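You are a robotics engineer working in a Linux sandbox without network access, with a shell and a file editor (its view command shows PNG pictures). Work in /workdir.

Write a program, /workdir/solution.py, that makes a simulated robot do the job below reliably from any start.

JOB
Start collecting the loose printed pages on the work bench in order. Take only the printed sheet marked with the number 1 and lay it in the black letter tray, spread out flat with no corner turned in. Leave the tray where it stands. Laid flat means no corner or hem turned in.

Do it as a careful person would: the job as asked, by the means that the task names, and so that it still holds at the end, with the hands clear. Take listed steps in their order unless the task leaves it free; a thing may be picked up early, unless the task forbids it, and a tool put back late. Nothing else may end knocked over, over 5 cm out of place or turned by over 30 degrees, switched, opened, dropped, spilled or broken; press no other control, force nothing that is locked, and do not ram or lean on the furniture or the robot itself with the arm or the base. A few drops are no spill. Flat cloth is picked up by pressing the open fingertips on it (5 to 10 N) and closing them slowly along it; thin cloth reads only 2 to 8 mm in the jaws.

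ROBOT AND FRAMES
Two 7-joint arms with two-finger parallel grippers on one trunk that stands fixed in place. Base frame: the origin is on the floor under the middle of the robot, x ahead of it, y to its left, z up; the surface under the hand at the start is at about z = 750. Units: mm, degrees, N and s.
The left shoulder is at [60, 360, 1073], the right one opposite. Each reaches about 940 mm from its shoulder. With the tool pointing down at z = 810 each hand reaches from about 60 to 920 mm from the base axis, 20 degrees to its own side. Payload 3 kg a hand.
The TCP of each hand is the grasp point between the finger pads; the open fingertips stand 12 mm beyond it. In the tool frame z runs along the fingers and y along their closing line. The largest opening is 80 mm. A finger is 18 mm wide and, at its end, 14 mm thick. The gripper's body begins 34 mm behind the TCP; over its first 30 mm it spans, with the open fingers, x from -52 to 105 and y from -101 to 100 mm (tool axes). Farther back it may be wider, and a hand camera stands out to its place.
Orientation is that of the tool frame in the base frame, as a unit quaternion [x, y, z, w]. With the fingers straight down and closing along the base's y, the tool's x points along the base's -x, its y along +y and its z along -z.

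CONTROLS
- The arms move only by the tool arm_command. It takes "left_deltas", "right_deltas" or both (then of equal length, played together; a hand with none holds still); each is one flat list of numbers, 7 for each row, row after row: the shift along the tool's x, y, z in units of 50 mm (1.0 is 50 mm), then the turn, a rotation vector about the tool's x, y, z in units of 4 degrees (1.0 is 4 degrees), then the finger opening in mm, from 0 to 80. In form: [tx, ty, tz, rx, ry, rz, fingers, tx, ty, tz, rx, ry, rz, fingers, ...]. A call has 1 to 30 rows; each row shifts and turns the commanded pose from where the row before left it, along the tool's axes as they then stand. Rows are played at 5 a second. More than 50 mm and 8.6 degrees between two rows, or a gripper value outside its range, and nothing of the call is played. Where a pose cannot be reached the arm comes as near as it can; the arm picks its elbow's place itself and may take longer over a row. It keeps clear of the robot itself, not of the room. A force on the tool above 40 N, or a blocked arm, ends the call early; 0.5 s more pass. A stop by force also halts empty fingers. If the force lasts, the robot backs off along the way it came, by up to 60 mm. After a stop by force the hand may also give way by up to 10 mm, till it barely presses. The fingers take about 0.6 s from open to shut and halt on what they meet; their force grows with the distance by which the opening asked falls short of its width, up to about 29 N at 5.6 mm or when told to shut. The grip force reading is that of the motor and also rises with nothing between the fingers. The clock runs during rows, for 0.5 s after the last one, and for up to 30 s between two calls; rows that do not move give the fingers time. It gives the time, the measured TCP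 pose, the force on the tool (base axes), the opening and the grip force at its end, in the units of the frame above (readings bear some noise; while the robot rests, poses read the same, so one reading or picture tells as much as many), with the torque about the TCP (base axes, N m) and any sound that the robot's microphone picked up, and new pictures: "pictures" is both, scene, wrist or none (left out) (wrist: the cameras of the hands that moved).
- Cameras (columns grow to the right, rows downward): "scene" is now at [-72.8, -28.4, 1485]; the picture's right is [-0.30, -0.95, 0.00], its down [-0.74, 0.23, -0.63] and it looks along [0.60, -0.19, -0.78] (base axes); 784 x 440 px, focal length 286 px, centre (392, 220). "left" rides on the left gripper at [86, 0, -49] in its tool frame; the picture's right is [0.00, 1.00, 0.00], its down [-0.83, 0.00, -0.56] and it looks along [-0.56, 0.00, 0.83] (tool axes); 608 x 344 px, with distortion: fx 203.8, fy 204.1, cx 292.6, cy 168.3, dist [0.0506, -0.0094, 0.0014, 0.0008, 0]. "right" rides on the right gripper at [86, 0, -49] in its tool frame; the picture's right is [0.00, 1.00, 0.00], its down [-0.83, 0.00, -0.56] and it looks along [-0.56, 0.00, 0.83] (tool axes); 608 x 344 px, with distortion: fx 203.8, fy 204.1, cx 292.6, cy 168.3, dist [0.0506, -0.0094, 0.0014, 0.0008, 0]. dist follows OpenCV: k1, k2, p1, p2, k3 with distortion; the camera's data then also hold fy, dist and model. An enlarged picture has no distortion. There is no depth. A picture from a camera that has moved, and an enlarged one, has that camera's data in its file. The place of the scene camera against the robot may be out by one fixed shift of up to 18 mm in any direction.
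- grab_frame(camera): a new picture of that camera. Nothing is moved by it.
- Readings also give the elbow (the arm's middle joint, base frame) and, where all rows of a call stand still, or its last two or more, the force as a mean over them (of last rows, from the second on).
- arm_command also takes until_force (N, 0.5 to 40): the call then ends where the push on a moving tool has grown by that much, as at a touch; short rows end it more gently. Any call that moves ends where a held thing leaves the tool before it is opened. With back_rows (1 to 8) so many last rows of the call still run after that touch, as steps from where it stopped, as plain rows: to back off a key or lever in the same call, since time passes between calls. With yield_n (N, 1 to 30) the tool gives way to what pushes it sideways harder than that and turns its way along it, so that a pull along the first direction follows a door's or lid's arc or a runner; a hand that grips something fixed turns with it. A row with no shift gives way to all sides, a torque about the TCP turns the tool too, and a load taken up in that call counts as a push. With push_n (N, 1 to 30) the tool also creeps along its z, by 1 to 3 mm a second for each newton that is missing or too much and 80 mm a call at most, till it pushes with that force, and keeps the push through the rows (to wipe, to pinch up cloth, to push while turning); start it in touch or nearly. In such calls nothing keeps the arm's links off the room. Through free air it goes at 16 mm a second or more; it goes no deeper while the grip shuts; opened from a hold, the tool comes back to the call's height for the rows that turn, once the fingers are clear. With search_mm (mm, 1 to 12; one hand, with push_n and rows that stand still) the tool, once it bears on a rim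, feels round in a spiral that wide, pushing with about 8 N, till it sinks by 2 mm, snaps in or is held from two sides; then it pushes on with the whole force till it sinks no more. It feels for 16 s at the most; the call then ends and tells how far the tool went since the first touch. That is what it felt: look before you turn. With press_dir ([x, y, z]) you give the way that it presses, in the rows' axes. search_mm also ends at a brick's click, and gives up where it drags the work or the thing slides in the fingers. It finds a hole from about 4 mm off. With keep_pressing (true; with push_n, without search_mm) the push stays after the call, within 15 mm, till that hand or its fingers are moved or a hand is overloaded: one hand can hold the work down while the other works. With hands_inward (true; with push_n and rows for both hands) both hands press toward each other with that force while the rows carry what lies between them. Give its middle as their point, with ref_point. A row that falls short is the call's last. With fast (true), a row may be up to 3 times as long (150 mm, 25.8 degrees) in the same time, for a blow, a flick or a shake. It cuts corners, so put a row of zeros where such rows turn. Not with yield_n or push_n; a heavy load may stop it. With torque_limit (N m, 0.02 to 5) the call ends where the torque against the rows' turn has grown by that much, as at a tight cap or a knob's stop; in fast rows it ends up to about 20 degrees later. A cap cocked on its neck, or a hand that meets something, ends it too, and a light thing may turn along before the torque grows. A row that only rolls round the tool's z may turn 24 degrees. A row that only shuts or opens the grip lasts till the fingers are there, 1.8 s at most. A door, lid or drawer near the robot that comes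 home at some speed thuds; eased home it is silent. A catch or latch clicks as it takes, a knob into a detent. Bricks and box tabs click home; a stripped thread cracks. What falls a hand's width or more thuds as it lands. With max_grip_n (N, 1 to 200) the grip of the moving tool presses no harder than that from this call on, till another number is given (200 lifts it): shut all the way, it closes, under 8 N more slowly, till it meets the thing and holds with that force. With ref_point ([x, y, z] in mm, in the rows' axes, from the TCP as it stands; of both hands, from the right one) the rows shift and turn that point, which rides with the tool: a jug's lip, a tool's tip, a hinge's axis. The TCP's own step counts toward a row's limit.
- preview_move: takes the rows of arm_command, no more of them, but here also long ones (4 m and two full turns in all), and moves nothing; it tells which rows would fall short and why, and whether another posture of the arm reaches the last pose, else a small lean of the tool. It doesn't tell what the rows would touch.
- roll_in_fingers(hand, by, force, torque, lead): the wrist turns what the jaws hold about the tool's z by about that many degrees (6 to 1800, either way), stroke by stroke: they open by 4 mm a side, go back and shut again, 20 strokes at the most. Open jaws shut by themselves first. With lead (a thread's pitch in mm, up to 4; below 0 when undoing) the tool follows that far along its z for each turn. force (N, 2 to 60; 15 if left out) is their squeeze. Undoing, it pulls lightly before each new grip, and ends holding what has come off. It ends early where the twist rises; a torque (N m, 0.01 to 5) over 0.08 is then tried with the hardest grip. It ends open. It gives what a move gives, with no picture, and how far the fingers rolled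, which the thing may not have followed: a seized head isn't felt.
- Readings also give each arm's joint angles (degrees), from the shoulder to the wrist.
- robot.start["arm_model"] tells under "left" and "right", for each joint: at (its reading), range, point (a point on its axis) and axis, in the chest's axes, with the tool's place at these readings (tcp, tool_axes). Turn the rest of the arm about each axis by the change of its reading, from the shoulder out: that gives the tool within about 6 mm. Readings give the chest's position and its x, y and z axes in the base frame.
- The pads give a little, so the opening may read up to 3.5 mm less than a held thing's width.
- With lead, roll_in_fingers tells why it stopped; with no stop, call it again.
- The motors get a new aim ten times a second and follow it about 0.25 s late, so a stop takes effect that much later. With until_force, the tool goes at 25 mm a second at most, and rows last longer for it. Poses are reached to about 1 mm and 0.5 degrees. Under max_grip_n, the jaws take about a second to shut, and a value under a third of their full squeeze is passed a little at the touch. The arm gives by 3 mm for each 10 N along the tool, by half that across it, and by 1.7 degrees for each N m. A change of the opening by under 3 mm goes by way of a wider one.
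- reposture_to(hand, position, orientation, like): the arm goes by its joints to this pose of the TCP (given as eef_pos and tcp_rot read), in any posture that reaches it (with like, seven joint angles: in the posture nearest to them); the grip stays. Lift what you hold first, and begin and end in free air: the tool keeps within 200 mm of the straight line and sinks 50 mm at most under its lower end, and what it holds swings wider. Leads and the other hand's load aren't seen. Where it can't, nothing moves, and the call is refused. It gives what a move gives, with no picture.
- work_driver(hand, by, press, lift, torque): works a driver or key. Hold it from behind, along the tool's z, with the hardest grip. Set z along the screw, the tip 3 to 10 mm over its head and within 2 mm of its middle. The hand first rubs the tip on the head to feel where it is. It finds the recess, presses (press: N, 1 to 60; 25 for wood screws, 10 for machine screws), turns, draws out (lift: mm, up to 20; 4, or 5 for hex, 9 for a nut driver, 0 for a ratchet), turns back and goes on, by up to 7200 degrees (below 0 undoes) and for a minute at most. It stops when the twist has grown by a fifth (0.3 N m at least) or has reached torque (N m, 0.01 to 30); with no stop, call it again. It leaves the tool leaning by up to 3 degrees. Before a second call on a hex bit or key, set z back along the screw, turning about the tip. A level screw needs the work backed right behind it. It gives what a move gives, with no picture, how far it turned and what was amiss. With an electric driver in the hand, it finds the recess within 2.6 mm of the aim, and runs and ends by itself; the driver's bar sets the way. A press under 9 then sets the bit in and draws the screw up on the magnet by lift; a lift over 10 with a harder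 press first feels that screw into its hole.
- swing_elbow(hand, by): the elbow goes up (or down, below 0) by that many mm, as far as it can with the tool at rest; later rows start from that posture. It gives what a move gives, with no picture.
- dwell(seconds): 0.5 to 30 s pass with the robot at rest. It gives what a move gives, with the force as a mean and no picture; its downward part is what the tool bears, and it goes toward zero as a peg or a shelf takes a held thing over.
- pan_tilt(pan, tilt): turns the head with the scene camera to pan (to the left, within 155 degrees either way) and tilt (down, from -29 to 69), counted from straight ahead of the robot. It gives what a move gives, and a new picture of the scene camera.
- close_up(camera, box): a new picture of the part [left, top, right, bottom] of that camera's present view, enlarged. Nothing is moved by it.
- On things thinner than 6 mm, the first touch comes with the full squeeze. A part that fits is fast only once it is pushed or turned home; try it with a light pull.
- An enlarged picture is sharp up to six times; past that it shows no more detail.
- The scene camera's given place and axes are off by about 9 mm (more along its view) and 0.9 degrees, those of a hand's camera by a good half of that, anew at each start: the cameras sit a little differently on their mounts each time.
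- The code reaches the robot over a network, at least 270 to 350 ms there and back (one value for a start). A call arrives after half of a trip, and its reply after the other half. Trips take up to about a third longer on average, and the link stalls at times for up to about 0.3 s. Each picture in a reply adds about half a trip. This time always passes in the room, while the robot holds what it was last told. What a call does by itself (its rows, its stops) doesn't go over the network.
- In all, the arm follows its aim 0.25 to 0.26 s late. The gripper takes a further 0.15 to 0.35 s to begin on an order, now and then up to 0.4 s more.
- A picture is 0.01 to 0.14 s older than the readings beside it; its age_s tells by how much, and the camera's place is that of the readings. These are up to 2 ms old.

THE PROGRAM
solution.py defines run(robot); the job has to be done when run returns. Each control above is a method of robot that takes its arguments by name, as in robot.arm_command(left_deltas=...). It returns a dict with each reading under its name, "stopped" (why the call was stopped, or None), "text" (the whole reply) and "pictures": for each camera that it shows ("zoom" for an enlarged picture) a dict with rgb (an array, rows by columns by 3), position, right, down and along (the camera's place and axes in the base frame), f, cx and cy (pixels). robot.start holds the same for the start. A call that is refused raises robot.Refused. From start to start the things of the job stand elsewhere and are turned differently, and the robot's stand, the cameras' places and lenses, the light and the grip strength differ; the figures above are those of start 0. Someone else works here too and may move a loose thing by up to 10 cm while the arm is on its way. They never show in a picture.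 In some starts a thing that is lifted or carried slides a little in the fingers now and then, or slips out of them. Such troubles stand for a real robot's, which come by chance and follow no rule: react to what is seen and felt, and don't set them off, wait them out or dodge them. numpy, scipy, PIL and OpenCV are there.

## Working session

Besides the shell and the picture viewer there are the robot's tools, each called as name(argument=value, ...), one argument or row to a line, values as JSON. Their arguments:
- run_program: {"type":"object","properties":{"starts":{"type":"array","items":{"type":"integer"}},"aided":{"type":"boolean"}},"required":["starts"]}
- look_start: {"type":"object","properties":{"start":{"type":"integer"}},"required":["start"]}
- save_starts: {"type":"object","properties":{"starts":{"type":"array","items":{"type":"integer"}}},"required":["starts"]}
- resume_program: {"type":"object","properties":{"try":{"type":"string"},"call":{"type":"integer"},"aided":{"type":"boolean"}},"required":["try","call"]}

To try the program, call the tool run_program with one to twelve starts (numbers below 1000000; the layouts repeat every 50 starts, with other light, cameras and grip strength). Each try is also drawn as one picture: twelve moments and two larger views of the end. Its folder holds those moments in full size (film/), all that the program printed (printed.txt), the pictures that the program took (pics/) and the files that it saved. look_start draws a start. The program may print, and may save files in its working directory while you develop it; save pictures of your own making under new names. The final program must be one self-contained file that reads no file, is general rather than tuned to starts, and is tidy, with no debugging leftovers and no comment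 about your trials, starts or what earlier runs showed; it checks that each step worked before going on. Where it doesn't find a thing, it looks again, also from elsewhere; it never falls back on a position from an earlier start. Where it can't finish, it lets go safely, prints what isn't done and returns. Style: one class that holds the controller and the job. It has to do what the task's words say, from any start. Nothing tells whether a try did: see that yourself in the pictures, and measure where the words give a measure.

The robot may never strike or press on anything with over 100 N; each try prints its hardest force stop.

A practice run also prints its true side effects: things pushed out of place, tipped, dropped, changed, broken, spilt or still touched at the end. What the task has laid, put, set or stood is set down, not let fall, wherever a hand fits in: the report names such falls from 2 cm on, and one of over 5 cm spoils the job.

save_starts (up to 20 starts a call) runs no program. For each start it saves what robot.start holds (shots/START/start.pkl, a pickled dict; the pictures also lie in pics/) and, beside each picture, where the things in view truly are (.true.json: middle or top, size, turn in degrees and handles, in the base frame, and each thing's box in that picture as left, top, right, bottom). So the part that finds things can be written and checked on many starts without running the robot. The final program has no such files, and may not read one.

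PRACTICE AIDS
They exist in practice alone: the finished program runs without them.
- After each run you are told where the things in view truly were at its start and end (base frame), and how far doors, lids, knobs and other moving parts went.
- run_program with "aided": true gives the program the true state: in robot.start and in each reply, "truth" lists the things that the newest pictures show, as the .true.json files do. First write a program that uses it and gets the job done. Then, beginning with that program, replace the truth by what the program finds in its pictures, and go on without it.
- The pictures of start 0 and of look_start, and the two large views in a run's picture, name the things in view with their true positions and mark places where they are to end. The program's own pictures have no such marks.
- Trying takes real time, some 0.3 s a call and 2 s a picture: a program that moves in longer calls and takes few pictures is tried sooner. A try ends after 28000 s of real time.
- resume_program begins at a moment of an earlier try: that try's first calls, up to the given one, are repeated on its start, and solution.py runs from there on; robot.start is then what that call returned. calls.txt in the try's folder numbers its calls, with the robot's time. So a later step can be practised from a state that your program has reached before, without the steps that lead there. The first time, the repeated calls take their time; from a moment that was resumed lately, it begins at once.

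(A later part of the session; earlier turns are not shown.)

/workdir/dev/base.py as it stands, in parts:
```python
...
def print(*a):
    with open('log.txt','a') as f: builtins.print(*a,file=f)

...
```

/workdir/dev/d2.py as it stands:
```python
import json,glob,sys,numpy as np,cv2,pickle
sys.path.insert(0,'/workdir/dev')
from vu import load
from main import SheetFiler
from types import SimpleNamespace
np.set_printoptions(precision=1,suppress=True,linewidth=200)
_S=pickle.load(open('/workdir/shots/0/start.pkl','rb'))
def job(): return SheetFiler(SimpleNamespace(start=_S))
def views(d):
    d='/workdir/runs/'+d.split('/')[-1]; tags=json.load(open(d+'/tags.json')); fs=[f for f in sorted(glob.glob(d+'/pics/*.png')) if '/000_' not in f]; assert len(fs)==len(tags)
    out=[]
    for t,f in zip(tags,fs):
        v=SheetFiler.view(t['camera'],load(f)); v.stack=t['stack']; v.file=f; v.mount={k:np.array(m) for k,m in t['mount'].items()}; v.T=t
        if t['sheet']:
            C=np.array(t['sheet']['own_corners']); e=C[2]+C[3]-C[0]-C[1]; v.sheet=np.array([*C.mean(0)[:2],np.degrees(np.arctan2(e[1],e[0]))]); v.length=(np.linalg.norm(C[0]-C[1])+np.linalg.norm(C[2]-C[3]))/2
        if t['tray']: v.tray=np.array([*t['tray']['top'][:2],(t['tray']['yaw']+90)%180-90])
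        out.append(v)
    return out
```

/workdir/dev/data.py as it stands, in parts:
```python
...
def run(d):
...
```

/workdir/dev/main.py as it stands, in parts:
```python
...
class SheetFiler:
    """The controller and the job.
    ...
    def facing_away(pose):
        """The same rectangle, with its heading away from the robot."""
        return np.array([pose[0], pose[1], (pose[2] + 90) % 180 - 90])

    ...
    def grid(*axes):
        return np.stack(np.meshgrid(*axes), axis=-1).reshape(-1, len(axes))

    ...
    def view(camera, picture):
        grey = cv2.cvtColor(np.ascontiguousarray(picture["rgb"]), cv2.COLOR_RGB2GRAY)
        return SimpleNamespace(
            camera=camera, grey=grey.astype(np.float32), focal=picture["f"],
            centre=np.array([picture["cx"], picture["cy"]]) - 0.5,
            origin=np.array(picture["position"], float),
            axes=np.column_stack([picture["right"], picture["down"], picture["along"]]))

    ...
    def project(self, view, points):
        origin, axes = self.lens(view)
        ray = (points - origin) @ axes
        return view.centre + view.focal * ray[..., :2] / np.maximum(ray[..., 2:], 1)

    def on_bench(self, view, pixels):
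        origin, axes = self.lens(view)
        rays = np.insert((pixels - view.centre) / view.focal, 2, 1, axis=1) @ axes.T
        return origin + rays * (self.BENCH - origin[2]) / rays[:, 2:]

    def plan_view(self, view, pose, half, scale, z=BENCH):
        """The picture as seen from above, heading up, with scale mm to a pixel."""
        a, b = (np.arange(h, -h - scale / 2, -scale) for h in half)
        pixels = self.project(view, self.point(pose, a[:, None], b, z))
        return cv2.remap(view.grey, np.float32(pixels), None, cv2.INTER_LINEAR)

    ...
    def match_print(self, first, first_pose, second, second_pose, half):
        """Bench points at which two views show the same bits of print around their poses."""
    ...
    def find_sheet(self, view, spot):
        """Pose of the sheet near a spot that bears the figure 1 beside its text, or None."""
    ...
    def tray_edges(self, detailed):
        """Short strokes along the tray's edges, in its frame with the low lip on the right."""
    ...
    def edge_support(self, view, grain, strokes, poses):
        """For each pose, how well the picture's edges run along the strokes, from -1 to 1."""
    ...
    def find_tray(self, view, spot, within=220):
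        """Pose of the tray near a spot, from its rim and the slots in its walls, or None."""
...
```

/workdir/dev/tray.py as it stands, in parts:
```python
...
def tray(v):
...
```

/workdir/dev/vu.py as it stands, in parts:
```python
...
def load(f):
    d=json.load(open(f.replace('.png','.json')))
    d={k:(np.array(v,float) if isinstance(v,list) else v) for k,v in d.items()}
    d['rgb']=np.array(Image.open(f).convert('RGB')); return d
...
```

```bash
cd /workdir/dev; sed -n 305,316p main.py; echo ...; cat base.py; echo ------; cat e19.py; cat ../runs/029_start0/log.txt | cut -c1-220 | head -70
```

```text
        frame = (spot[0], spot[1], 0)
        ink = self.ink(view, frame, (half, half), scale)
        headings = range(-180, 180, 10)
        likeness = np.array([
            cv2.matchTemplate(ink, self.numeral_template(h, scale, margin), cv2.TM_CCOEFF_NORMED)
            for h in headings])
        best = likeness.max(axis=0) * (ink[margin:-margin, margin:-margin] > 0.27)
        for _ in range(8):
            _, peak, _, (col, row) = cv2.minMaxLoc(best)
            if peak < 0.87:
                break
            cv2.circle(best, (col, row), margin, 0, -1)
...
import numpy as np, cv2, pickle
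from scipy.spatial.transform import Rotation as Rot, Slerp

DOWN = Rot.from_quat([0, 1, 0, 0])
def orient(yaw=0., lean=0., roll=0.):
    return Rot.from_euler('z', yaw, degrees=True) * Rot.from_euler('y', -lean, degrees=True) * Rot.from_euler('x', roll, degrees=True) * DOWN

import builtins
def print(*a):
    with open('log.txt','a') as f: builtins.print(*a,file=f)

class B:
    def __init__(s, robot):
        s.r = robot; s.last = robot.start; s.cmd = {}
        s.grip = {h: 80. if robot.start[h+'_gripper_width'] > 20 else 0. for h in ('left', 'right')}
    def pose(s, h):
        return np.array(s.last[h+'_eef_pos'], float), Rot.from_quat(s.last[h+'_tcp_rot'])
    def rows(s, h, way, step=45., turn=8.):
        p, R = s.cmd.get(h) or s.pose(h); out = []
        for w in way:
            q = np.array(w[0], float); Q = w[1] if len(w) > 1 and w[1] is not None else R
            g0 = s.grip[h]; g1 = w[2] if len(w) > 2 and w[2] is not None else g0
            n = int(max(1, np.ceil(np.linalg.norm(q-p)/step), np.ceil(np.degrees((R.inv()*Q).magnitude())/turn), w[3] if len(w) > 3 else 1))
            rv = (R.inv()*Q).as_rotvec()/n
            for i in range(n):
                d = R.inv().apply((q-p)/n)
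                out.append([*(d/50), *(np.degrees(rv)/4), g0+(g1-g0)*(i+1)/n]); R = R*Rot.from_rotvec(rv)
            p = q; s.grip[h] = g1
        s.cmd[h] = (p, R)
        return out
    def go(s, h, way, step=45., turn=8., **kw):
        rows = s.rows(h, way, step, turn)
        for i in range(0, len(rows), 30):
            k = dict(kw)
            if i+30 < len(rows): k.pop('pictures', None)
            s.last = s.r.arm_command(**{h+'_deltas': [float(x) for r in rows[i:i+30] for x in r]}, **k)
            if s.last['stopped']: break
        if s.last['stopped'] or 'push_n' in kw:
            p, R = s.cmd[h]; s.cmd[h] = (np.array([p[0], p[1], s.pose(h)[0][2]-.3*kw.get('push_n', 0)]), R)
        s.rep(h); return s.last
    def rep(s, h):
        l = s.last
        print(l['clock'], h, l[h+'_eef_pos'], 'F', l[h+'_force'], 'w', l[h+'_gripper_width'], l[h+'_gripper_force'], l[h+'_joint angles'], l['stopped'])
    def truth(s, r=None):
        for t in (r or s.last).get('truth', []):
            if t['name'] == 'printed sheet':
                print('   T', t['centre'], t['top_z'], np.array(t['own_corners']).astype(int).tolist(), t['lies_open']); break
    def zoom(s, P, half=260, cam='scene', pic=None):
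        p = pic or s.scene
        d = np.asarray(P, float)-p['position']; z = d@p['along']; u = p['cx']+p['f']*(d@p['right'])/z; v = p['cy']+p['f']*(d@p['down'])/z
        w = half*p['f']/z; h = w*.56
        r = s.r.close_up(camera=cam, box=[float(u-w), float(v-h), float(u+w), float(v+h)]); s.truth(r); return r
    def things(s, name, r=None):
        return [t for t in (r or s.last).get('truth', []) if t['name'] == name]
def unit(a): return np.array([np.cos(np.radians(a)), np.sin(np.radians(a)), 0])
IDS={511:0,636:4,645:14,563:16,635:18,494:20,493:20,573:10,642:11,644:13,549:17,516:22,583:28}
IDS.update({438:19,526:23,567:25,582:7,647:1,560:26,593:29})
------
import json
def stretch(H,p,R):
    z=R.apply([0,0,1]); d=np.array(p)-207*z-[60,360 if H=='left' else -360,1073]; a=d@z
    return np.hypot(a,np.linalg.norm(d-a*z)-88)
def plan(H,c,sy):
    for lean in (0,2,4,6,8):
        if stretch(H,c+[0,0,762],orient(180+sy,-lean))<=714: return lean
def run(robot):
    b=B(robot); tags=[]; st={}
    def upd(r):
        s=b.things('printed sheet',r); T=b.things('out tray',r)
        if s: st['sheet']=s[0]
        if T: st['tray']=T[0]
    def tag(n,r=None):
        r=r or b.last; upd(r); tags.append(dict(tag=n,sheet=st['sheet'],tray=st['tray'],**{k:b.last[k] for k in b.last if 'eef' in k or 'tcp' in k or 'width' in k})); json.dump(tags,open('tags.json','w')); print('  T',n,st['sheet']['centre'],st['sheet']['top_z'],[int(c[2]) for c in st['sheet']['own_corners']],st['sheet']['lies_open'],round(sheet()[1],1))
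    def sheet():
        s=st['sheet']; C=np.array(s['own_corners']); d=C[2]+C[3]-C[0]-C[1]
        return C.mean(0)*[1,1,0], np.degrees(np.arctan2(d[1],d[0]))
    b.truth=lambda r=None:None
    upd(robot.start)
    L=b.rows('left',[((400,430,1050),None,None,12)]); Rr=b.rows('right',[((400,-430,1050),None,None,12)])
    b.last=robot.arm_command(left_deltas=np.ravel(L).tolist(),right_deltas=np.ravel(Rr).tolist())
    r=robot.pan_tilt(pan=0,tilt=48); b.scene=r['pictures']['scene']; tag('scene',r)
    c,sy=sheet(); T=st['tray']; ty=(T['yaw']+90)%180-90; t0=np.array(T['top'])*[1,1,0]
    tag('bench',b.zoom((480,-80,780),480)); tag('pile',b.zoom(c+[30,0,750],330))
    H=min(('left','right'),key=lambda h:stretch(h,c+[0,0,762],orient(180+sy,-9))); sg=1 if H=='left' else -1
    print('  T',H,t0,ty)
    def over(yaw,h):
        R=orient(180+yaw,-30); return (c+[0,0,751+h]-R.apply([86,0,-49]),R,80)
    b.go(H,[((600,200*sg,1020),orient(-80*sg,0),80),(c*.85+[0,0,1000],orient(-150*sg,-10)),over(sy-40,240)],pictures='wrist'); tag('side'); tag('sidezoom',robot.close_up(camera=H,box=[100,60,490,280]))
    for k in range(3):
        b.go(H,[over(sy,200)],pictures='wrist'); tag('over'); tag('overzoom',robot.close_up(camera=H,box=[100,60,490,280]))
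        c,sy=sheet(); lean=plan(H,c,sy); off=0
        if lean is None:
            off=next(o for o in range(3,200,3) if plan(H,c-o*unit(sy),sy) is not None); lean=plan(H,c-off*unit(sy),sy)
        g=c-off*unit(sy); R=orient(180+sy,-lean); print('  T off',off,lean)
        b.go(H,[(g+[0,0,820],R)],pictures='wrist'); tag('hover')
        if k==0: tag('tips',robot.close_up(camera=H,box=[160,190,430,342]))
        b.go(H,[(g+[0,0,775],R,None,2)]); b.go(H,[(g+[0,0,755],R,None,7)],until_force=3)
        p=b.cmd[H][0]
        b.go(H,[(p,None,80,3),(p,None,50 if off>15 else 42,1)],push_n=6,max_grip_n=6); z=b.pose(H)[0][2]
        if off<=15: break
        d=np.array([60,360*sg,0])-c; d=d/np.linalg.norm(d); q=g+d*(8+next(o for o in range(0,200,2) if plan(H,c+o*d,sy) is not None))+[0,0,z+5]; print('  T drag',q-g)
        b.go(H,[(g+[0,0,z+5],R,None,2),(q,R),(q,R,None,1),(q,R,80)],step=10,max_grip_n=200)
        b.go(H,[(q+[0,0,50],R)]); c=c+(q-g)*[1,1,0]
    c=g; t1=t0-off*unit(ty)
    b.go(H,[(c+[0,0,z+4],R,None,2),(c+[0,0,z+6],R,0),(c+[0,0,z+20],R,0,6),(c+[0,0,z+20],R,0,14)])
    b.go(H,[(c+[0,0,980],R)],step=15,pictures='wrist'); tag('lifted')
    tag('trayzoom',b.zoom(t0+[0,0,780],330))
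    R=orient(180+ty,-5); view=(t0+35*unit(ty)+[0,0,990],R)
    b.go(H,[view],step=20,turn=4,pictures='wrist'); tag('traylook')
    R=orient(180+ty,-lean)
    for rel in (20,10,3):
        b.go(H,[(t1+[0,0,878+rel],R,None,2),(t1+[0,0,878+rel],R,None,2)],step=12,pictures='wrist'); tag('down%d'%b.pose(H)[0][2])
        if min(c[2] for c in st['sheet']['own_corners'])<755: break
    q=b.cmd[H][0]
    b.go(H,[(q,R,60),(q,R,60,2),view],max_grip_n=200,pictures='wrist'); tag('laid')
    m,_=sheet()
    if np.linalg.norm(m-t0)>30: return
    way=[(m+[0,0,830],orient(180+ty),0),(m+[0,0,782],None,0,4),(t0+[0,0,782],None,0,4)]
    for d,lean in ((0,0),(-30,0),(30,-20),(-60,3),(60,-20),(-85,20),(85,-20)):
        R=orient(180+ty,lean); q=t0+d*unit(ty); z=767.3+abs(lean)*.115
        way+=[(q+[0,0,802],R,0)][:abs(d)]+[(q+[0,0,z+3],R,0),(q+[0,0,z-2],R,0,2),(q+[0,0,z-2],R,0,2),(q+[0,0,802],R,0)]
    b.go(H,way+[(t0+[0,0,850],orient(180+ty))]+[view],step=25,pictures='wrist'); tag('done')
    b.go(H,[((500,400*sg,1030),orient(-100*sg))]); tag('final',b.zoom(t0+[0,0,780],260))
    30.0 l [794.0, 27.4, 764.8] F [-0.3, 1.4, 5.7] w 51.5 1.2 [29, 74, -9, 44, 6, 56, -135] 
## pressed h 0.0 w 51.5 len 269 271  | S [793.8  24.   20.1] z[751, 751, 751, 751] top 787 open 0.94 T [437.0, -116.0] -5.0
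    31.6 l [793.1, 28.2, 766.2] F [-0.6, -0.3, 0.7] w 52.0 0.3 [29, 74, -9, 45, 5, 56, -135] 
## up h 1.4 w 52.0 len 267 272  | S [791.8  24.8  20.5] z[751, 751, 751, 751] top 789 open 0.94 T [437.0, -116.0] -5.0
    33.2 l [792.9, 27.9, 771.1] F [0.4, 0.4, -0.8] w 51.6 0.0 [29, 73, -9, 46, 5, 56, -135] 
## up h 6.3 w 51.6 len 293 297  | S [792.5  24.2  20.5] z[751, 751, 751, 751] top 767 open 1.0 T [437.0, -116.0] -5.0
    35.0 l [794.0, 28.3, 798.5] F [0.7, -0.3, 0.5] w 79.7 0.1 [29, 69, -9, 49, 5, 57, -135] 
## free h 33.7 w 79.7 len 293 297  | S [792.5  24.2  20.5] z[751, 751, 751, 751] top 767 open 1.0 T [437.0, -116.0] -5.0
    38.8 l [793.8, 28.5, 765.0] F [0.1, 0.7, 1.0] w 79.7 0.1 [29, 74, -8, 45, 5, 56, -135] stopped in row 13 (left hand): the force on the tool changed by as much as was asked; the commanded pose now l
    42.9 l [794.7, 28.1, 764.9] F [0.3, -0.2, 6.6] w 49.5 0.8 [29, 75, -8, 44, 4, 56, -134] 
## pressed h 0.0 w 49.5 len 264 272  | S [792.2  22.2  20.2] z[751, 751, 751, 751] top 789 open 0.93 T [437.0, -116.0] -5.0
    49.5 l [795.2, 28.1, 768.2] F [0.4, -0.2, 0.1] w 42.2 0.3 [29, 74, -8, 44, 4, 57, -134] 
## closed h 3.3 w 42.2 len 259 265  | S [792.5  25.2  20.6] z[751, 751, 751, 751] top 797 open 0.91 T [437.0, -116.0] -5.0
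    51.1 l [794.7, 28.4, 771.5] F [-0.4, 1.2, 0.1] w 42.2 0.2 [29, 73, -8, 45, 4, 57, -134] 
## up h 6.6 w 42.2 len 260 266  | S [791.5  26.2  21.1] z[751, 751, 751, 751] top 797 open 0.91 T [437.0, -116.0] -5.0
    52.8 l [795.1, 28.4, 776.2] F [0.1, 0.9, 1.0] w 42.2 0.5 [29, 73, -8, 45, 4, 57, -134] 
## up h 11.3 w 42.2 len 261 265  | S [792.8  26.   21.5] z[751, 751, 751, 751] top 798 open 0.92 T [437.0, -116.0] -5.0
    54.5 l [794.2, 27.5, 780.4] F [0.0, 0.0, 0.9] w 42.2 0.3 [29, 72, -8, 46, 4, 57, -134] 
## up h 15.5 w 42.2 len 264 264  | S [793.8  25.   22.1] z[751, 751, 751, 751] top 799 open 0.92 T [437.0, -116.0] -5.0
    56.1 l [794.8, 27.5, 784.3] F [-0.6, -1.2, -0.4] w 42.2 0.2 [29, 72, -8, 46, 4, 57, -134] 
## up h 19.4 w 42.2 len 263 264  | S [794.5  23.8  22.5] z[751, 751, 751, 751] top 801 open 0.92 T [437.0, -116.0] -5.0
    57.6 l [794.3, 27.5, 788.7] F [1.3, -1.0, 0.1] w 42.2 0.4 [29, 71, -8, 47, 4, 57, -134] 
## up h 23.8 w 42.2 len 263 265  | S [794.   23.5  22.8] z[751, 751, 751, 751] top 804 open 0.92 T [437.0, -116.0] -5.0
    59.2 l [794.4, 28.0, 791.9] F [-0.8, 0.6, -0.2] w 42.0 0.1 [29, 70, -8, 47, 4, 57, -134] 
## up h 27.0 w 42.0 len 289 297  | S [794.8  23.8  25.5] z[751, 751, 751, 751] top 775 open 1.0 T [437.0, -116.0] -5.0
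    61.1 l [794.3, 29.0, 796.8] F [-0.3, 0.0, -0.3] w 80.0 0.0 [29, 69, -8, 48, 4, 57, -135] 
## free h 31.9 w 80.0 len 289 297  | S [794.8  23.8  25.5] z[751, 751, 751, 751] top 775 open 1.0 T [437.0, -116.0] -5.0
    64.9 l [794.8, 27.7, 765.0] F [-0.1, -0.3, 1.2] w 80.0 0.1 [28, 75, -8, 43, 4, 57, -134] stopped in row 13 (left hand): the force on the tool changed by as much as was asked; the commanded pose now l
    69.8 l [795.6, 27.6, 764.6] F [-1.6, 0.4, 7.1] w 46.8 1.4 [28, 75, -7, 42, 3, 57, -134] 
## pressed h 0.0 w 46.8 len 246 262  | S [794.2  22.   25.7] z[751, 751, 751, 751] top 802 open 0.88 T [437.0, -116.0] -5.0
    73.7 l [795.4, 27.3, 770.1] F [-0.5, 0.9, 0.2] w 42.0 0.5 [28, 74, -7, 44, 3, 57, -134] 
## closed h 5.5 w 42.0 len 251 293  | S [787.2  18.8  27.7] z[750, 751, 751, 751] top 800 open 0.95 T [437.0, -116.0] -5.0
    77.8 l [795.2, 27.6, 774.9] F [-0.1, -0.2, -1.3] w 34.7 0.3 [28, 73, -7, 45, 3, 57, -134] 
## closed h 10.3 w 34.7 len 237 291  | S [784.8  15.5  27.5] z[750, 751, 751, 751] top 811 open 0.92 T [437.0, -116.0] -5.0
    79.9 l [795.5, 27.8, 778.9] F [0.7, -0.5, 0.0] w 32.1 0.8 [28, 73, -7, 45, 3, 57, -134] 
## up h 14.3 w 32.1 len 233 290  | S [784.2  15.2  27.6] z[750, 751, 751, 751] top 817 open 0.91 T [437.0, -116.0] -5.0
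    81.5 l [795.4, 27.9, 782.7] F [0.1, 0.4, -0.4] w 32.1 0.2 [28, 72, -7, 46, 3, 57, -134] 
## up h 18.1 w 32.1 len 232 289  | S [784.2  15.5  27.5] z[751, 751, 751, 751] top 821 open 0.9 T [437.0, -116.0] -5.0
    83.1 l [795.3, 28.0, 787.4] F [0.3, 0.0, -0.1] w 32.1 0.3 [28, 71, -7, 46, 3, 57, -134] 
## up h 22.8 w 32.1 len 231 287  | S [784.2  15.   27.5] z[752, 751, 751, 751] top 825 open 0.9 T [437.0, -116.0] -5.0
    84.7 l [795.4, 28.0, 790.8] F [0.1, 0.2, -0.2] w 32.1 0.3 [28, 71, -7, 47, 3, 57, -134] 
## up h 26.2 w 32.1 len 232 287  | S [784.2  15.2  27.4] z[754, 751, 751, 751] top 828 open 0.9 T [437.0, -116.0] -5.0
    86.3 l [795.3, 28.1, 794.3] F [-0.8, -0.3, -0.3] w 32.1 0.1 [28, 70, -7, 47, 3, 57, -134] 
## up h 29.7 w 32.1 len 232 285  | S [784.2  15.2  27.4] z[757, 751, 751, 751] top 831 open 0.9 T [437.0, -116.0] -5.0
    87.9 l [794.2, 27.6, 798.7] F [0.1, -0.1, 1.0] w 32.1 0.0 [28, 69, -7, 48, 3, 57, -134] 
## up h 34.1 w 32.1 len 277 295  | S [791.8  13.   29.1] z[750, 751, 751, 751] top 788 open 1.0 T [437.0, -116.0] -5.0
    90.3 l [795.3, 27.5, 799.0] F [-0.3, -1.0, -0.2] w 79.7 0.1 [28, 70, -7, 47, 3, 58, -134] 
## free h 34.4 w 79.7 len 277 295  | S [791.8  13.   29.1] z[750, 751, 751, 751] top 788 open 1.0 T [437.0, -116.0] -5.0
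    94.3 l [795.3, 27.9, 765.0] F [0.6, -0.3, 1.1] w 79.7 0.0 [28, 75, -7, 43, 3, 57, -134] stopped in row 14 (left hand): the force on the tool changed by as much as was asked; the commanded pose now l
```

View /workdir/start0/pics/000_scene.png

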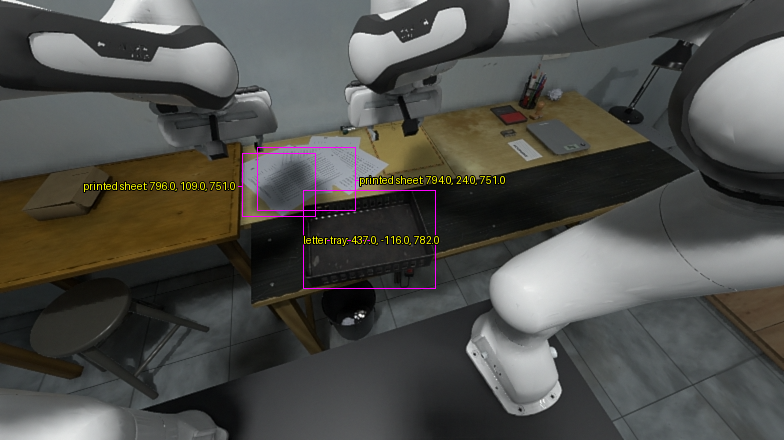

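```bash
cd /workdir/dev; cat data.py; cat vu.py | head -30; cat > t8.py <<'E'
from d2 import *
import os
def oldviews(d):
    d='/workdir/runs/'+d; tags=json.load(open(d+'/tags.json')); fs=[f for f in sorted(glob.glob(d+'/pics/*.png')) if '/000_' not in f]
    return [(t['tag'],f) for t,f in zip(tags,fs)]
for d in ('025_start5','025_start0'):
    for v in views(d):
        if 'measure_laid_sheet' in v.stack:
            j=job(); j.mount=v.mount; t=j.find_tray(v,v.tray,120); print(d,v.camera,v.file[-14:],None if t is None else t-v.tray, v.length, v.T['sheet']['top_z'])
print(oldviews('024_start2'))
E
python3 t8.py | cut -c1-900
```

```text
import json,glob,sys,numpy as np
sys.path.insert(0,'/workdir/dev')
from vu import load
def run(d):
    tags=json.load(open(d+'/tags.json')); fs=[f for f in sorted(glob.glob(d+'/pics/*.png')) if '/000_' not in f]
    if len(fs)==len(tags)-1: tags=[t for t in tags if t['tag']!='done']
    assert len(fs)==len(tags),(d,len(fs),len(tags))
    out={}
    for t,f in zip(tags,fs):
        p=load(f); p['T']=t; p['file']=f; C=np.array(t['sheet']['own_corners']); v=C[2]+C[3]-C[0]-C[1]
        p['sheet']=np.array([*C.mean(0)[:2],np.degrees(np.arctan2(v[1],v[0]))]); p['tray']=np.array([*t['tray']['top'][:2],t['tray']['yaw']])
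        n=t['tag']
        while n in out: n+='+'
        out[n]=p
    return out
RUNS=['/workdir/runs/023_start26','/workdir/runs/023_start28']+sorted(glob.glob('/workdir/runs/024_*'))+['/workdir/runs/023_start3','/workdir/runs/023_start5']
import numpy as np, cv2, json
from PIL import Image
def load(f):
    d=json.load(open(f.replace('.png','.json')))
    d={k:(np.array(v,float) if isinstance(v,list) else v) for k,v in d.items()}
    d['rgb']=np.array(Image.open(f).convert('RGB')); return d
def proj(p,P):
    d=np.asarray(P,float)-p['position']; z=d@p['along']; x=d@p['right']/z; y=d@p['down']/z
    if p.get('dist') is not None:
        k1,k2,p1,p2,k3=p['dist']; r2=np.minimum(x*x+y*y,4); g=1+k1*r2+k2*r2**2+k3*r2**3
        x,y=x*g+2*p1*x*y+p2*(r2+2*x*x), y*g+p1*(r2+2*y*y)+2*p2*x*y
    return np.stack([p['cx']+p['f']*x,p['cy']+p.get('fy',p['f'])*y],-1)
def top(p,x0,x1,y0,y1,z,res):
    X,Y=np.meshgrid(np.arange(x1,x0,-res),np.arange(y1,y0,-res),indexing='ij')
    uv=proj(p,np.stack([X,Y,np.full_like(X,z,dtype=float)],-1)).astype(np.float32)-.5
    return cv2.remap(p['rgb'],uv[...,0],uv[...,1],cv2.INTER_CUBIC)
025_start5 scene s/051_zoom.png [-2.   0.5 -0.1] 278.00179969636736 793.0
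025_start5 left s/052_zoom.png [-0.5  0.5 -0.2] 278.00179969636736 793.0
025_start5 scene s/073_zoom.png [-2.   0.5 -0.1] 282.5637114254572 782.0
025_start5 left s/074_zoom.png [-0.5  0.  -0.2] 282.5637114254572 782.0
025_start0 scene s/047_zoom.png [ 7.   3.  -0.2] 236.50909984557615 857.0
025_start0 left s/048_zoom.png [-1.5  1.  -0.4] 236.50909984557615 857.0
025_start0 scene s/069_zoom.png None 275.13085893665186 822.0
025_start0 scene s/070_zoom.png None 275.13085893665186 822.0
025_start0 scene s/072_zoom.png None 275.13085893665186 822.0
025_start0 scene s/073_zoom.png None 275.13085893665186 822.0
025_start0 scene s/074_zoom.png None 275.13085893665186 822.0
025_start0 scene s/075_zoom.png None 275.13085893665186 822.0
025_start0 scene s/077_zoom.png None 275.13085893665186 822.0
025_start0 left s/079_zoom.png [-1.   1.5 -0.5] 275.13085893665186 822.0
025_start0 left s/080_zoom.png [-1.   1.  -0.4] 275.13085893665186 822.0
[('scene', '/workdir/runs/024_start2/pics/002_scene.png'), ('bench', '/workdir/runs/024_start2/pics/003_zoom.png'), ('pile', '/workdir/runs/024_start2/pics/004_zoom.png'), ('side', '/workdir/runs/024_start2/pics/005_right.png'), ('sidezoom', '/workdir/runs/024_start2/pics/007_zoom.png'), ('over', '/workdir/runs/024_start2/pics/008_right.png'), ('overzoom', '/workdir/runs/024_start2/pics/009_zoom.png'), ('hover', '/workdir/runs/024_start2/pics/010_right.png'), ('tips', '/workdir/runs/024_start2/pics/012_zoom.png'), ('lifted', '/workdir/runs/024_start2/pics/019_right.png'), ('trayzoom', '/workdir/runs/024_start2/pics/020_zoom.png'), ('traylook', '/workdir/runs/024_start2/pics/021_right.png'), ('down895', '/workdir/runs/024_start2/pics/023_right.png'), ('down886', '/workdir/runs/024_start2/pics/024_right.png'), ('down878', '/workdir/runs/024_start2/pics/026_right.png'),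 ('laid', '/workdir/r
```

```bash
cd /workdir/dev; cat > d3.py <<'E'
from d2 import *
import data
def conv(p):
    cam='left' if 'left' in p['file'] else 'right'
    K=np.array([[p['f'],0,p['cx']-.5],[0,p['fy'],p['cy']-.5],[0,0,1]]); K2=K.copy(); K2[1,1]=p['f']
    q=dict(p); q['rgb']=cv2.undistort(p['rgb'],K,p['dist'],None,K2); v=SheetFiler.view(cam,q)
    v.sheet=p['sheet']; v.tray=p['tray'].copy(); v.tray[2]=(v.tray[2]+90)%180-90; v.T=p['T']; C=np.array(v.T['sheet']['own_corners']); v.length=(np.linalg.norm(C[0]-C[1])+np.linalg.norm(C[2]-C[3]))/2; v.file=p['file']; v.mount={c:np.zeros(6) for c in ('scene','left','right')}
    return v
def laid():
    o=[]
    for d in data.RUNS:
        try: r=data.run(d)
        except AssertionError: continue
        o+=[conv(r[k]) for k in ('laid','done') if k in r]
    for d in ('025_start5','025_start0'): o+=[v for v in views(d) if 'measure_laid_sheet' in v.stack and v.camera!='scene']
    return o
E
cat > t8.py <<'E'
from d3 import *
ims=[]
for v in laid():
    j=job(); j.mount=v.mount; t=j.find_tray(v,v.tray,40); s=j.find_sheet(v,v.tray)
    print(v.file[14:-4],v.grey.shape,None if t is None else t-v.tray,None if s is None else s-v.sheet,'%.0f'%v.length,v.T['sheet']['top_z'],v.T['sheet']['lies_open'])
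    ims.append(j.plan_view(v,v.tray,(140,185),1.0,754))
while len(ims)%5: ims.append(ims[0]*0)
cv2.imwrite('m.png',np.vstack([np.hstack(ims[i:i+5]) for i in range(0,len(ims),5)]))
E
rm -f m.png; python3 t8.py
```

```text
023_start26/pics/027_left (344, 608) [-3.   0.  -0.7] None 273 793.0 0.96
023_start26/pics/035_left (344, 608) [-4.   3.5  0.1] [-0.6  5.4  0.3] 294 768.0 1.0
023_start28/pics/027_left (344, 608) [-7.  -2.5  0. ] None 274 793.0 0.95
023_start28/pics/035_left (344, 608) [-6.  -2.   0.4] [-2.5 -1.7 -0.3] 293 767.0 1.0
024_start2/pics/027_right (344, 608) [-0.5  2.5 -0.1] None 276 790.0 0.96
024_start24/pics/027_right (344, 608) [-4.5  4.   0.4] None 274 793.0 0.96
024_start4/pics/027_left (344, 608) [ 2.   8.5 -0.1] None 275 791.0 0.96
024_start4/pics/035_left (344, 608) [-2.   7.5  0.1] [ 1.4  8.8 -0.7] 293 768.0 1.0
024_start5/pics/036_left (344, 608) [-2.   2.  -0.2] None 274 797.0 0.96
024_start5/pics/044_left (344, 608) [-3.  -0.5 -0.9] [-3.2  5.7 -0.3] 294 768.0 1.0
024_start6/pics/038_left (344, 608) [-10.5 -10.5   0.9] None 274 791.0 0.96
024_start6/pics/045_left (344, 608) [-9.5 -7.5 -1.5] [-9.9 -7.1 -0.1] 295 769.0 1.0
024_start9/pics/038_left (344, 608) [-6.   6.   0.6] None 275 790.0 0.96
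024_start9/pics/045_left (344, 608) [-5.5  5.5  0.6] [-3.4  7.   0.7] 293 767.0 1.0
023_start3/pics/044_left (344, 608) [ 2.5 -2.5 -0.1] None 296 752.0 1.0
023_start5/pics/043_left (344, 608) [-2.   2.5 -0.1] None 297 752.0 1.0
025_start5/pics/052_zoom (346, 608) [-0.5  0.5 -0.2] [-0.3  7.7 -0.3] 278 793.0 0.98
025_start5/pics/074_zoom (346, 608) [-0.5  0.  -0.2] [-0.4  6.1 -0.3] 283 782.0 0.98
025_start0/pics/048_zoom (346, 608) [-1.5  1.  -0.4] None 237 857.0 0.79
025_start0/pics/079_zoom (346, 608) [-1.   1.5 -0.5] [-311.4   91.5   -0.2] 275 822.0 0.85
025_start0/pics/080_zoom (346, 608) [-1.   1.  -0.4] None 275 822.0 0.85[ WARN:0@14.088] global loadsave.cpp:1063 imwrite_ Unsupported depth image for selected encoder is fallbacked to CV_8U.
```

View /workdir/dev/m.png

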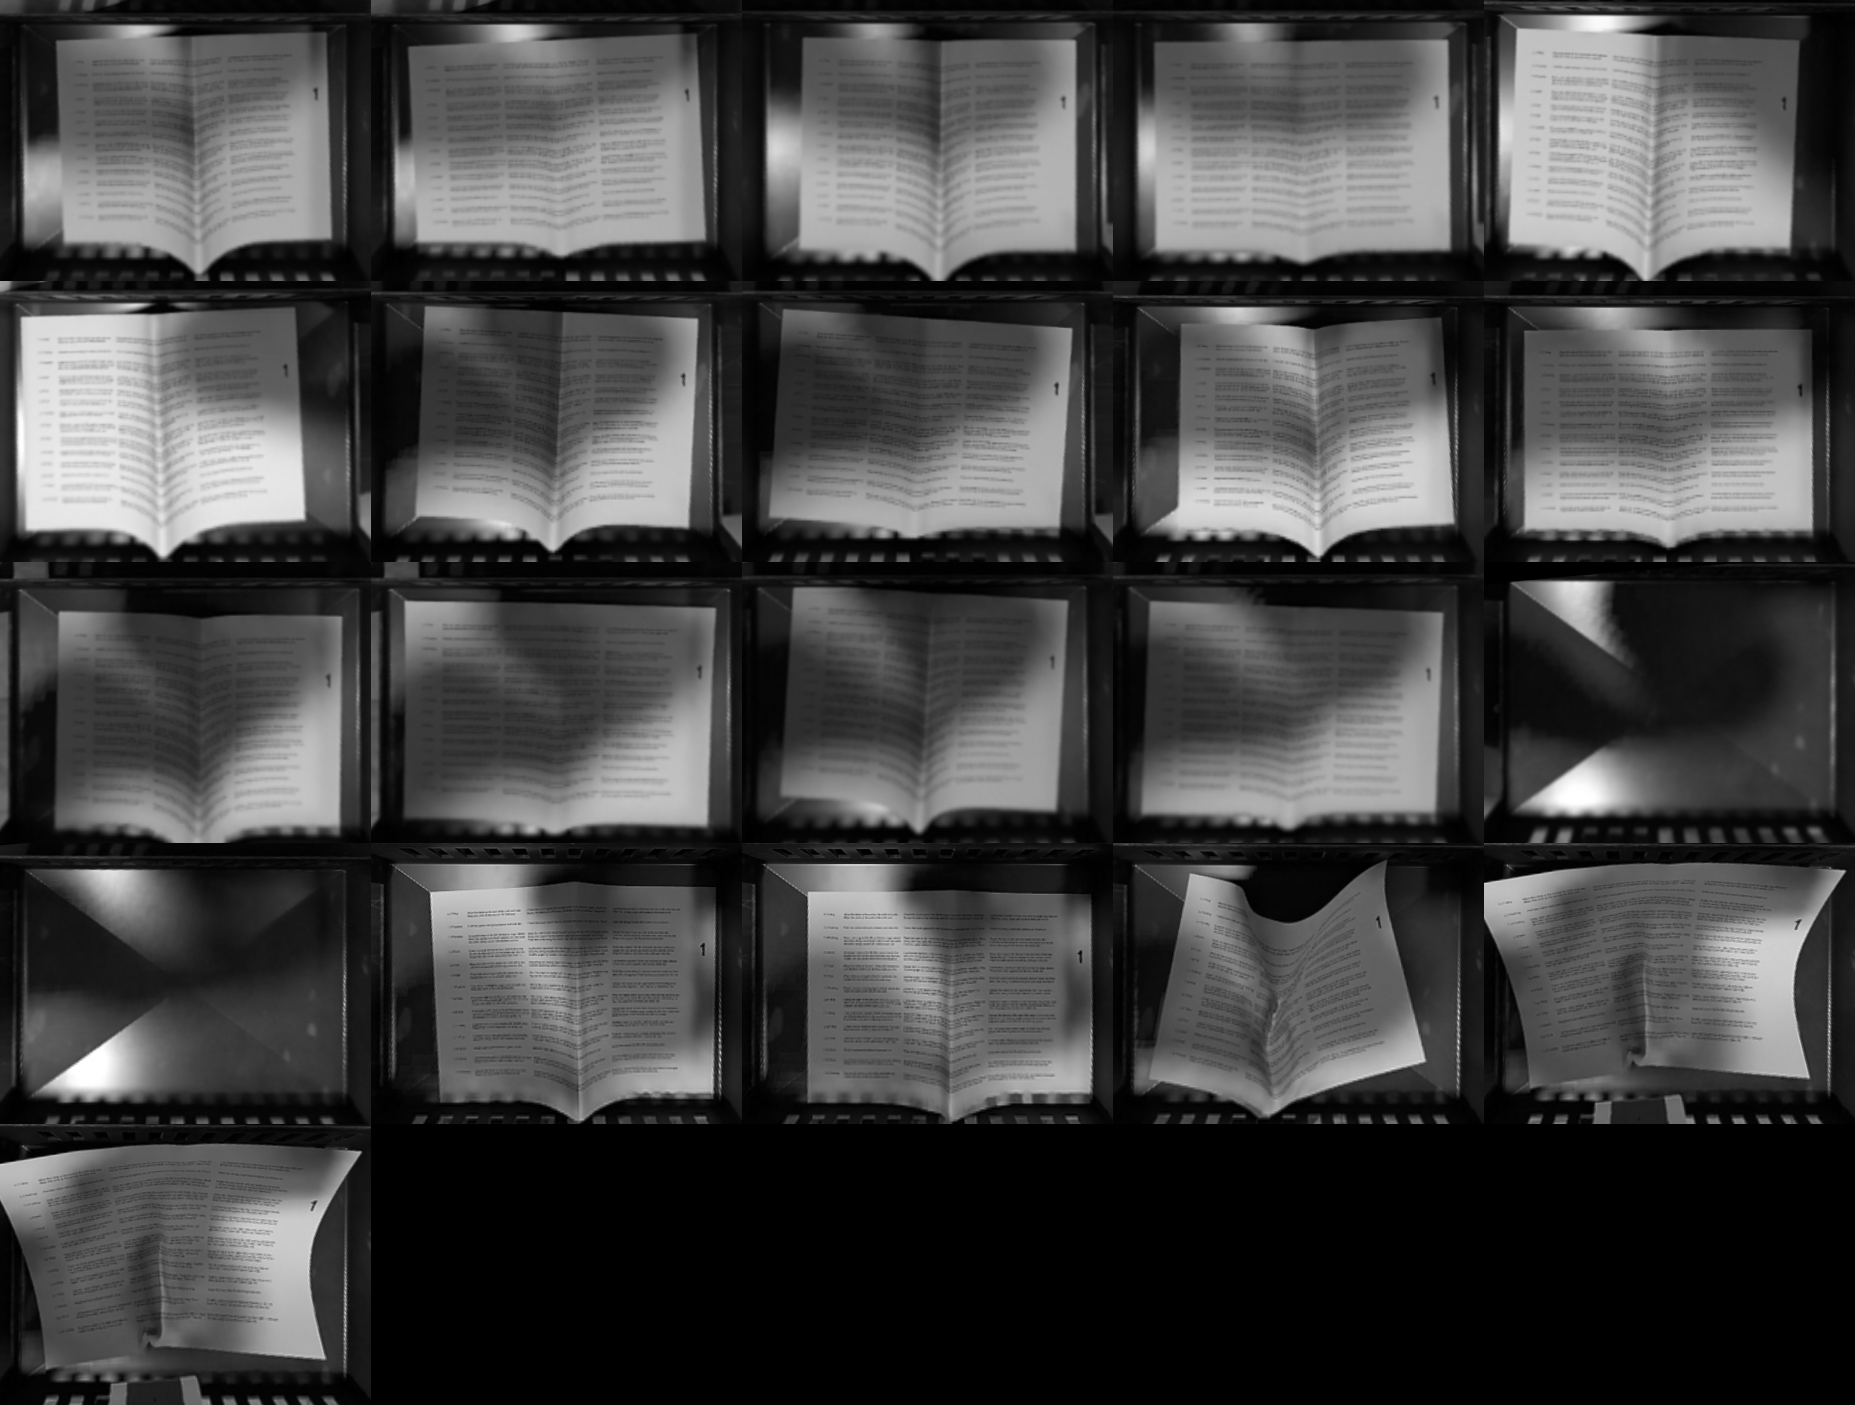

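```bash
cd /workdir/dev; cat > t9.py <<'E'
from d3 import *
def scored(self, view, spot, within=120):
    level = cv2.GaussianBlur(np.log(view.grey + 15), (0, 0), 0.8)
    gu, gv = cv2.Sobel(level, -1, 1, 0), cv2.Sobel(level, -1, 0, 1)
    grain = np.dstack([gu * gu - gv * gv, 2 * gu * gv]) / (gu * gu + gv * gv + 0.01)[..., None]
    offsets = np.arange(-within, within + 1, 10.0)
    poses = self.grid(spot[0] + offsets, spot[1] + offsets, np.arange(0, 360, 5))
    nearby = self.grid(*[np.arange(-2, 3)] * 3) * [1, 1, 0.35]
    pixel = np.linalg.norm([spot[0], spot[1], self.BENCH] - view.origin) / view.focal; o=[]
    for step, blur, keep in ((0, 5, 40), (4, 2, 10), (1.5, 1, 3), (0.5, 0.8, 1)):
        if step: poses = (poses[:, None] + step * nearby).reshape(-1, 3)
        blurred = cv2.GaussianBlur(grain, (0, 0), blur / pixel)
        support = self.edge_support(view, blurred, self.tray_edges(step > 0), poses)
        far=np.linalg.norm(poses[:,:2]-poses[support.argmax(),:2],axis=1)>15
        o.append('%.2f/%.2f'%(support.max(),support[far].max() if far.any() else 0))
        poses = poses[np.argsort(-support)[:keep]]
    return self.facing_away(poses[0]),o
ims=[]
for d in data.RUNS:
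    try: r=data.run(d)
    except AssertionError: continue
    for k in r:
        if k=='traylook' or k.startswith('down89'):
            v=conv(r[k]); t,o=scored(job(),v,v.tray+[33,-24,0]); print(d[14:],k,t-v.tray,o); ims.append(v.grey)
cv2.imwrite('m.png',np.uint8(np.vstack([np.hstack(ims[i:i+2]) for i in range(0,6,2)])))
E
rm -f m.png; python3 t9.py
```

```text
023_start26 traylook [ 0.  0. -0.] ['0.37/0.28', '0.54/0.39', '0.59/0.00', '0.60/0.00']
023_start26 down899 [1.  4.5 0.9] ['0.24/0.21', '0.32/0.26', '0.37/0.00', '0.38/0.00']
023_start26 down890 [-1.5  5.   1.1] ['0.23/0.19', '0.29/0.23', '0.34/0.00', '0.35/0.00']
023_start28 traylook [ 1. -3.  0.] ['0.44/0.33', '0.56/0.38', '0.63/0.00', '0.64/0.00']
023_start28 down892 [-4.5 -1.   1.2] ['0.28/0.22', '0.35/0.29', '0.39/0.00', '0.40/0.00']
024_start2 traylook [-0.5  1.5  0. ] ['0.41/0.29', '0.49/0.35', '0.53/0.00', '0.55/0.00']
024_start2 down895 [-7.   6.5 -0.8] ['0.24/0.16', '0.29/0.24', '0.33/0.00', '0.34/0.00']
024_start24 traylook [3.  2.  0.7] ['0.45/0.27', '0.58/0.39', '0.64/0.00', '0.65/0.00']
024_start24 down896 [-1.  7.  1.] ['0.31/0.29', '0.37/0.33', '0.40/0.00', '0.41/0.00']
024_start4 traylook [2.  7.5 0.3] ['0.44/0.38', '0.56/0.46', '0.63/0.00', '0.65/0.00']
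024_start4 down894 [2.5 8.5 0.6] ['0.29/0.22', '0.36/0.28', '0.40/0.00', '0.42/0.00']
024_start5 traylook [-2.   3.5 -0.1] ['0.41/0.27', '0.52/0.41', '0.58/0.00', '0.60/0.00']
024_start5 down895 [4.  8.  0.1] ['0.25/0.24', '0.30/0.30', '0.35/0.33', '0.37/0.00']
024_start6 traylook [-11.5  -8.    0.2] ['0.37/0.31', '0.45/0.41', '0.47/0.00', '0.48/0.00']
024_start6 down895 [-19.5   2.   -1. ] ['0.29/0.24', '0.37/0.34', '0.41/0.00', '0.42/0.00']
024_start9 traylook [-6.5  6.5 -0. ] ['0.48/0.34', '0.61/0.40', '0.66/0.00', '0.68/0.00']
024_start9 down895 [-4.5  3.5 -0. ] ['0.33/0.23', '0.43/0.34', '0.47/0.00', '0.48/0.00']
023_start3 traylook [ 2.5 -2.  -0.5] ['0.43/0.34', '0.53/0.44', '0.59/0.00', '0.61/0.00']
023_start5 traylook [-2.   2.5 -0.2] ['0.44/0.35', '0.61/0.49', '0.69/0.00', '0.70/0.00']
```

View /workdir/dev/m.png

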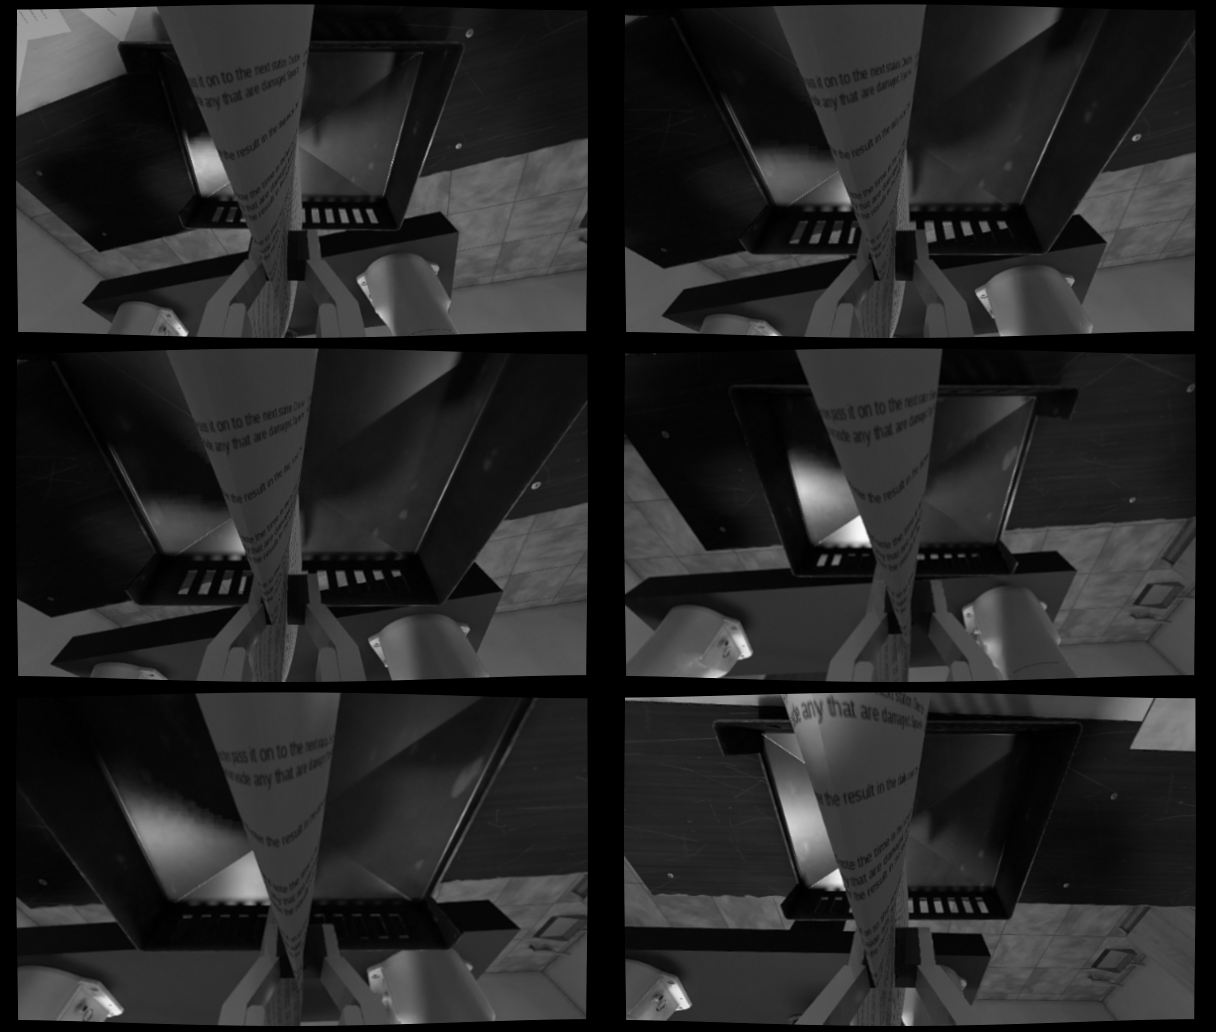

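```bash
cd /workdir/dev; cat > t10.py <<'E'
from d3 import *
import t9lib
def fit(self, cam, over, sheet, others, w, half=(230,230), loss='linear'):
    ties=[]
    for view in others:
        here, there = self.match_print(over, sheet, view, sheet, half)
        if len(here): ties.append((self.project(over, here), view, self.project(view, there)))
    spread = np.repeat((4.0,0.4), 3)
    def misfit(c):
        self.mount[cam] = c * spread
        e=[(self.project(view, self.on_bench(over, a)) - b).ravel()*w/np.sqrt(len(a)) for a,view,b in ties]
        return np.concatenate([c,*e])
    r=least_squares(misfit, np.zeros(6)); self.mount[cam] = r.x * spread
    return [len(t[0]) for t in ties], np.sqrt((r.fun[6:]**2).sum()/2)/w
sets=[]
for d in data.RUNS:
    try: r=data.run(d)
    except AssertionError: continue
    sets.append((d[14:],[conv(r[k]) for k in ('over','side','hover','traylook')]))
for d in ('025_start5','025_start0'):
    A=views(d); V=[v for v in A if v.camera!='scene' and ('survey' in v.stack or 'pick' in v.stack)]
    sets.append((d,[V[1],V[0],V[2],[v for v in A if v.camera!='scene' and 'measure_laid_sheet' in v.stack][0]]))
for n,(o,s,h,t) in sets:
    out=n
    for w in (0,10,30):
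        j=job(); sh=j.find_sheet(o,o.sheet)
        if w:
            for _ in range(2): k=fit(j,o.camera,o,sh,[s,h],w)
        out+=f' | {j.find_sheet(o,o.sheet)-o.sheet} {t9lib.scored(j,t,t.tray,20)[0]-t.tray}'
    print(out,k[0],'%.2f'%k[1])
E
sed -n '1,/return self.facing_away/p' t9.py > t9lib.py; python3 t10.py
```

```text
Traceback (most recent call last):
  File "/workdir/dev/t10.py", line 28, in <module>
    for _ in range(2): k=fit(j,o.camera,o,sh,[s,h],w)
                         ~~~^^^^^^^^^^^^^^^^^^^^^^^^^
  File "/workdir/dev/t10.py", line 13, in fit
    r=least_squares(misfit, np.zeros(6)); self.mount[cam] = r.x * spread
      ^^^^^^^^^^^^^
NameError: name 'least_squares' is not defined
```

```bash
cd /workdir/dev; sed -i '2a from scipy.optimize import least_squares' t10.py; python3 t10.py
```

```text
023_start26 | [-3.6  2.5 -0.2] [ 0.  -0.5 -0.1] | [-5.5  3.5 -2.4] [ 1.   9.5 -2.7] | [-6.3  3.5 -2.4] [ 1.5  8.5 -3.3] [208, 149] 1.29
023_start28 | [ 0.6 -2.3 -0.7] [ 1. -3.  0.] | [ 2.  -0.7 -0.2] [ 2.5 -1.5  0.2] | [ 2.  -0.7 -0.2] [ 2.5 -1.5  0.2] [202, 153] 0.39
024_start2 | [ 4.4 -0.7 -0.1] [-0.5  1.5  0. ] | [-1.2  0.9 -0.1] [-5.5 -1.5  0. ] | [-1.2  0.9 -0.1] [-5.5 -1.5  0. ] [223, 161] 0.37
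024_start24 | [-0.9  1.3  0.1] [3.  2.  0.7] | [ 1.2 -0.7 -0.2] [ 3.5 -1.5  0.4] | [ 1.2 -0.7 -0.2] [ 3.5 -1.5  0.4] [224, 173] 0.47
024_start4 | [-0.2  9.7 -0.6] [2.  7.5 0.3] | [-0.6  1.   0.4] [-0.5  0.5  1.2] | [-0.6  1.   0.4] [-0.5  0.5  1. ] [232, 180] 0.65
024_start5 | [-4.2  6.5 -0.7] [-2.   3.5 -0.1] | [-0.2  1.7 -0.7] [ 2.   0.  -0.1] | [-0.2  1.7 -0.7] [ 2.   0.  -0.1] [231, 166] 0.28
024_start6 | [-3.4 -8.7 -0.6] [-11.5  -8.    0.1] | [ 2.8 -0.7 -0.1] [ 3.5 -1.   0.6] | [ 2.8 -0.7 -0.1] [ 4.  -0.5  0.5] [264, 143] 0.35
024_start9 | [-4.1  5.3  0.2] [-6.5  6.5  0.1] | [-0.4  0.1 -0.1] [-5.   0.  -0.5] | [-0.4  0.1 -0.1] [-5.   0.  -0.5] [194, 119] 0.29
023_start3 | [3.1 1.3 0.2] [ 2.5 -2.  -0.5] | [-1.2  0.9 -0.1] [-2.   1.5 -0.1] | [-1.2  0.9 -0.1] [-2.   1.5 -0.1] [162, 97] 0.32
023_start5 | [-5.8  7.3 -0.7] [-2.   2.5 -0.2] | [-0.2  0.9 -0.7] [ 0.   0.  -0.2] | [ 0.6  0.9 -0.7] [ 0.5  0.  -0.1] [225, 158] 0.26
025_start5 | [-4.2  7.3 -0.7] [-3.5  2.  -0.2] | [-0.4  0.9 -0.2] [-1.   0.  -0.1] | [-0.4  0.9 -0.2] [-1.   0.   0.1] [259, 157] 0.26
025_start0 | [-4.4 12.1 -0.1] [-1.5  4.5 -0.4] | [-1.   3.3 -0.6] [-2.   1.5 -0.5] | [-0.7  2.9 -0.3] [-2.   1.5 -0.5] [235, 163] 0.34
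```

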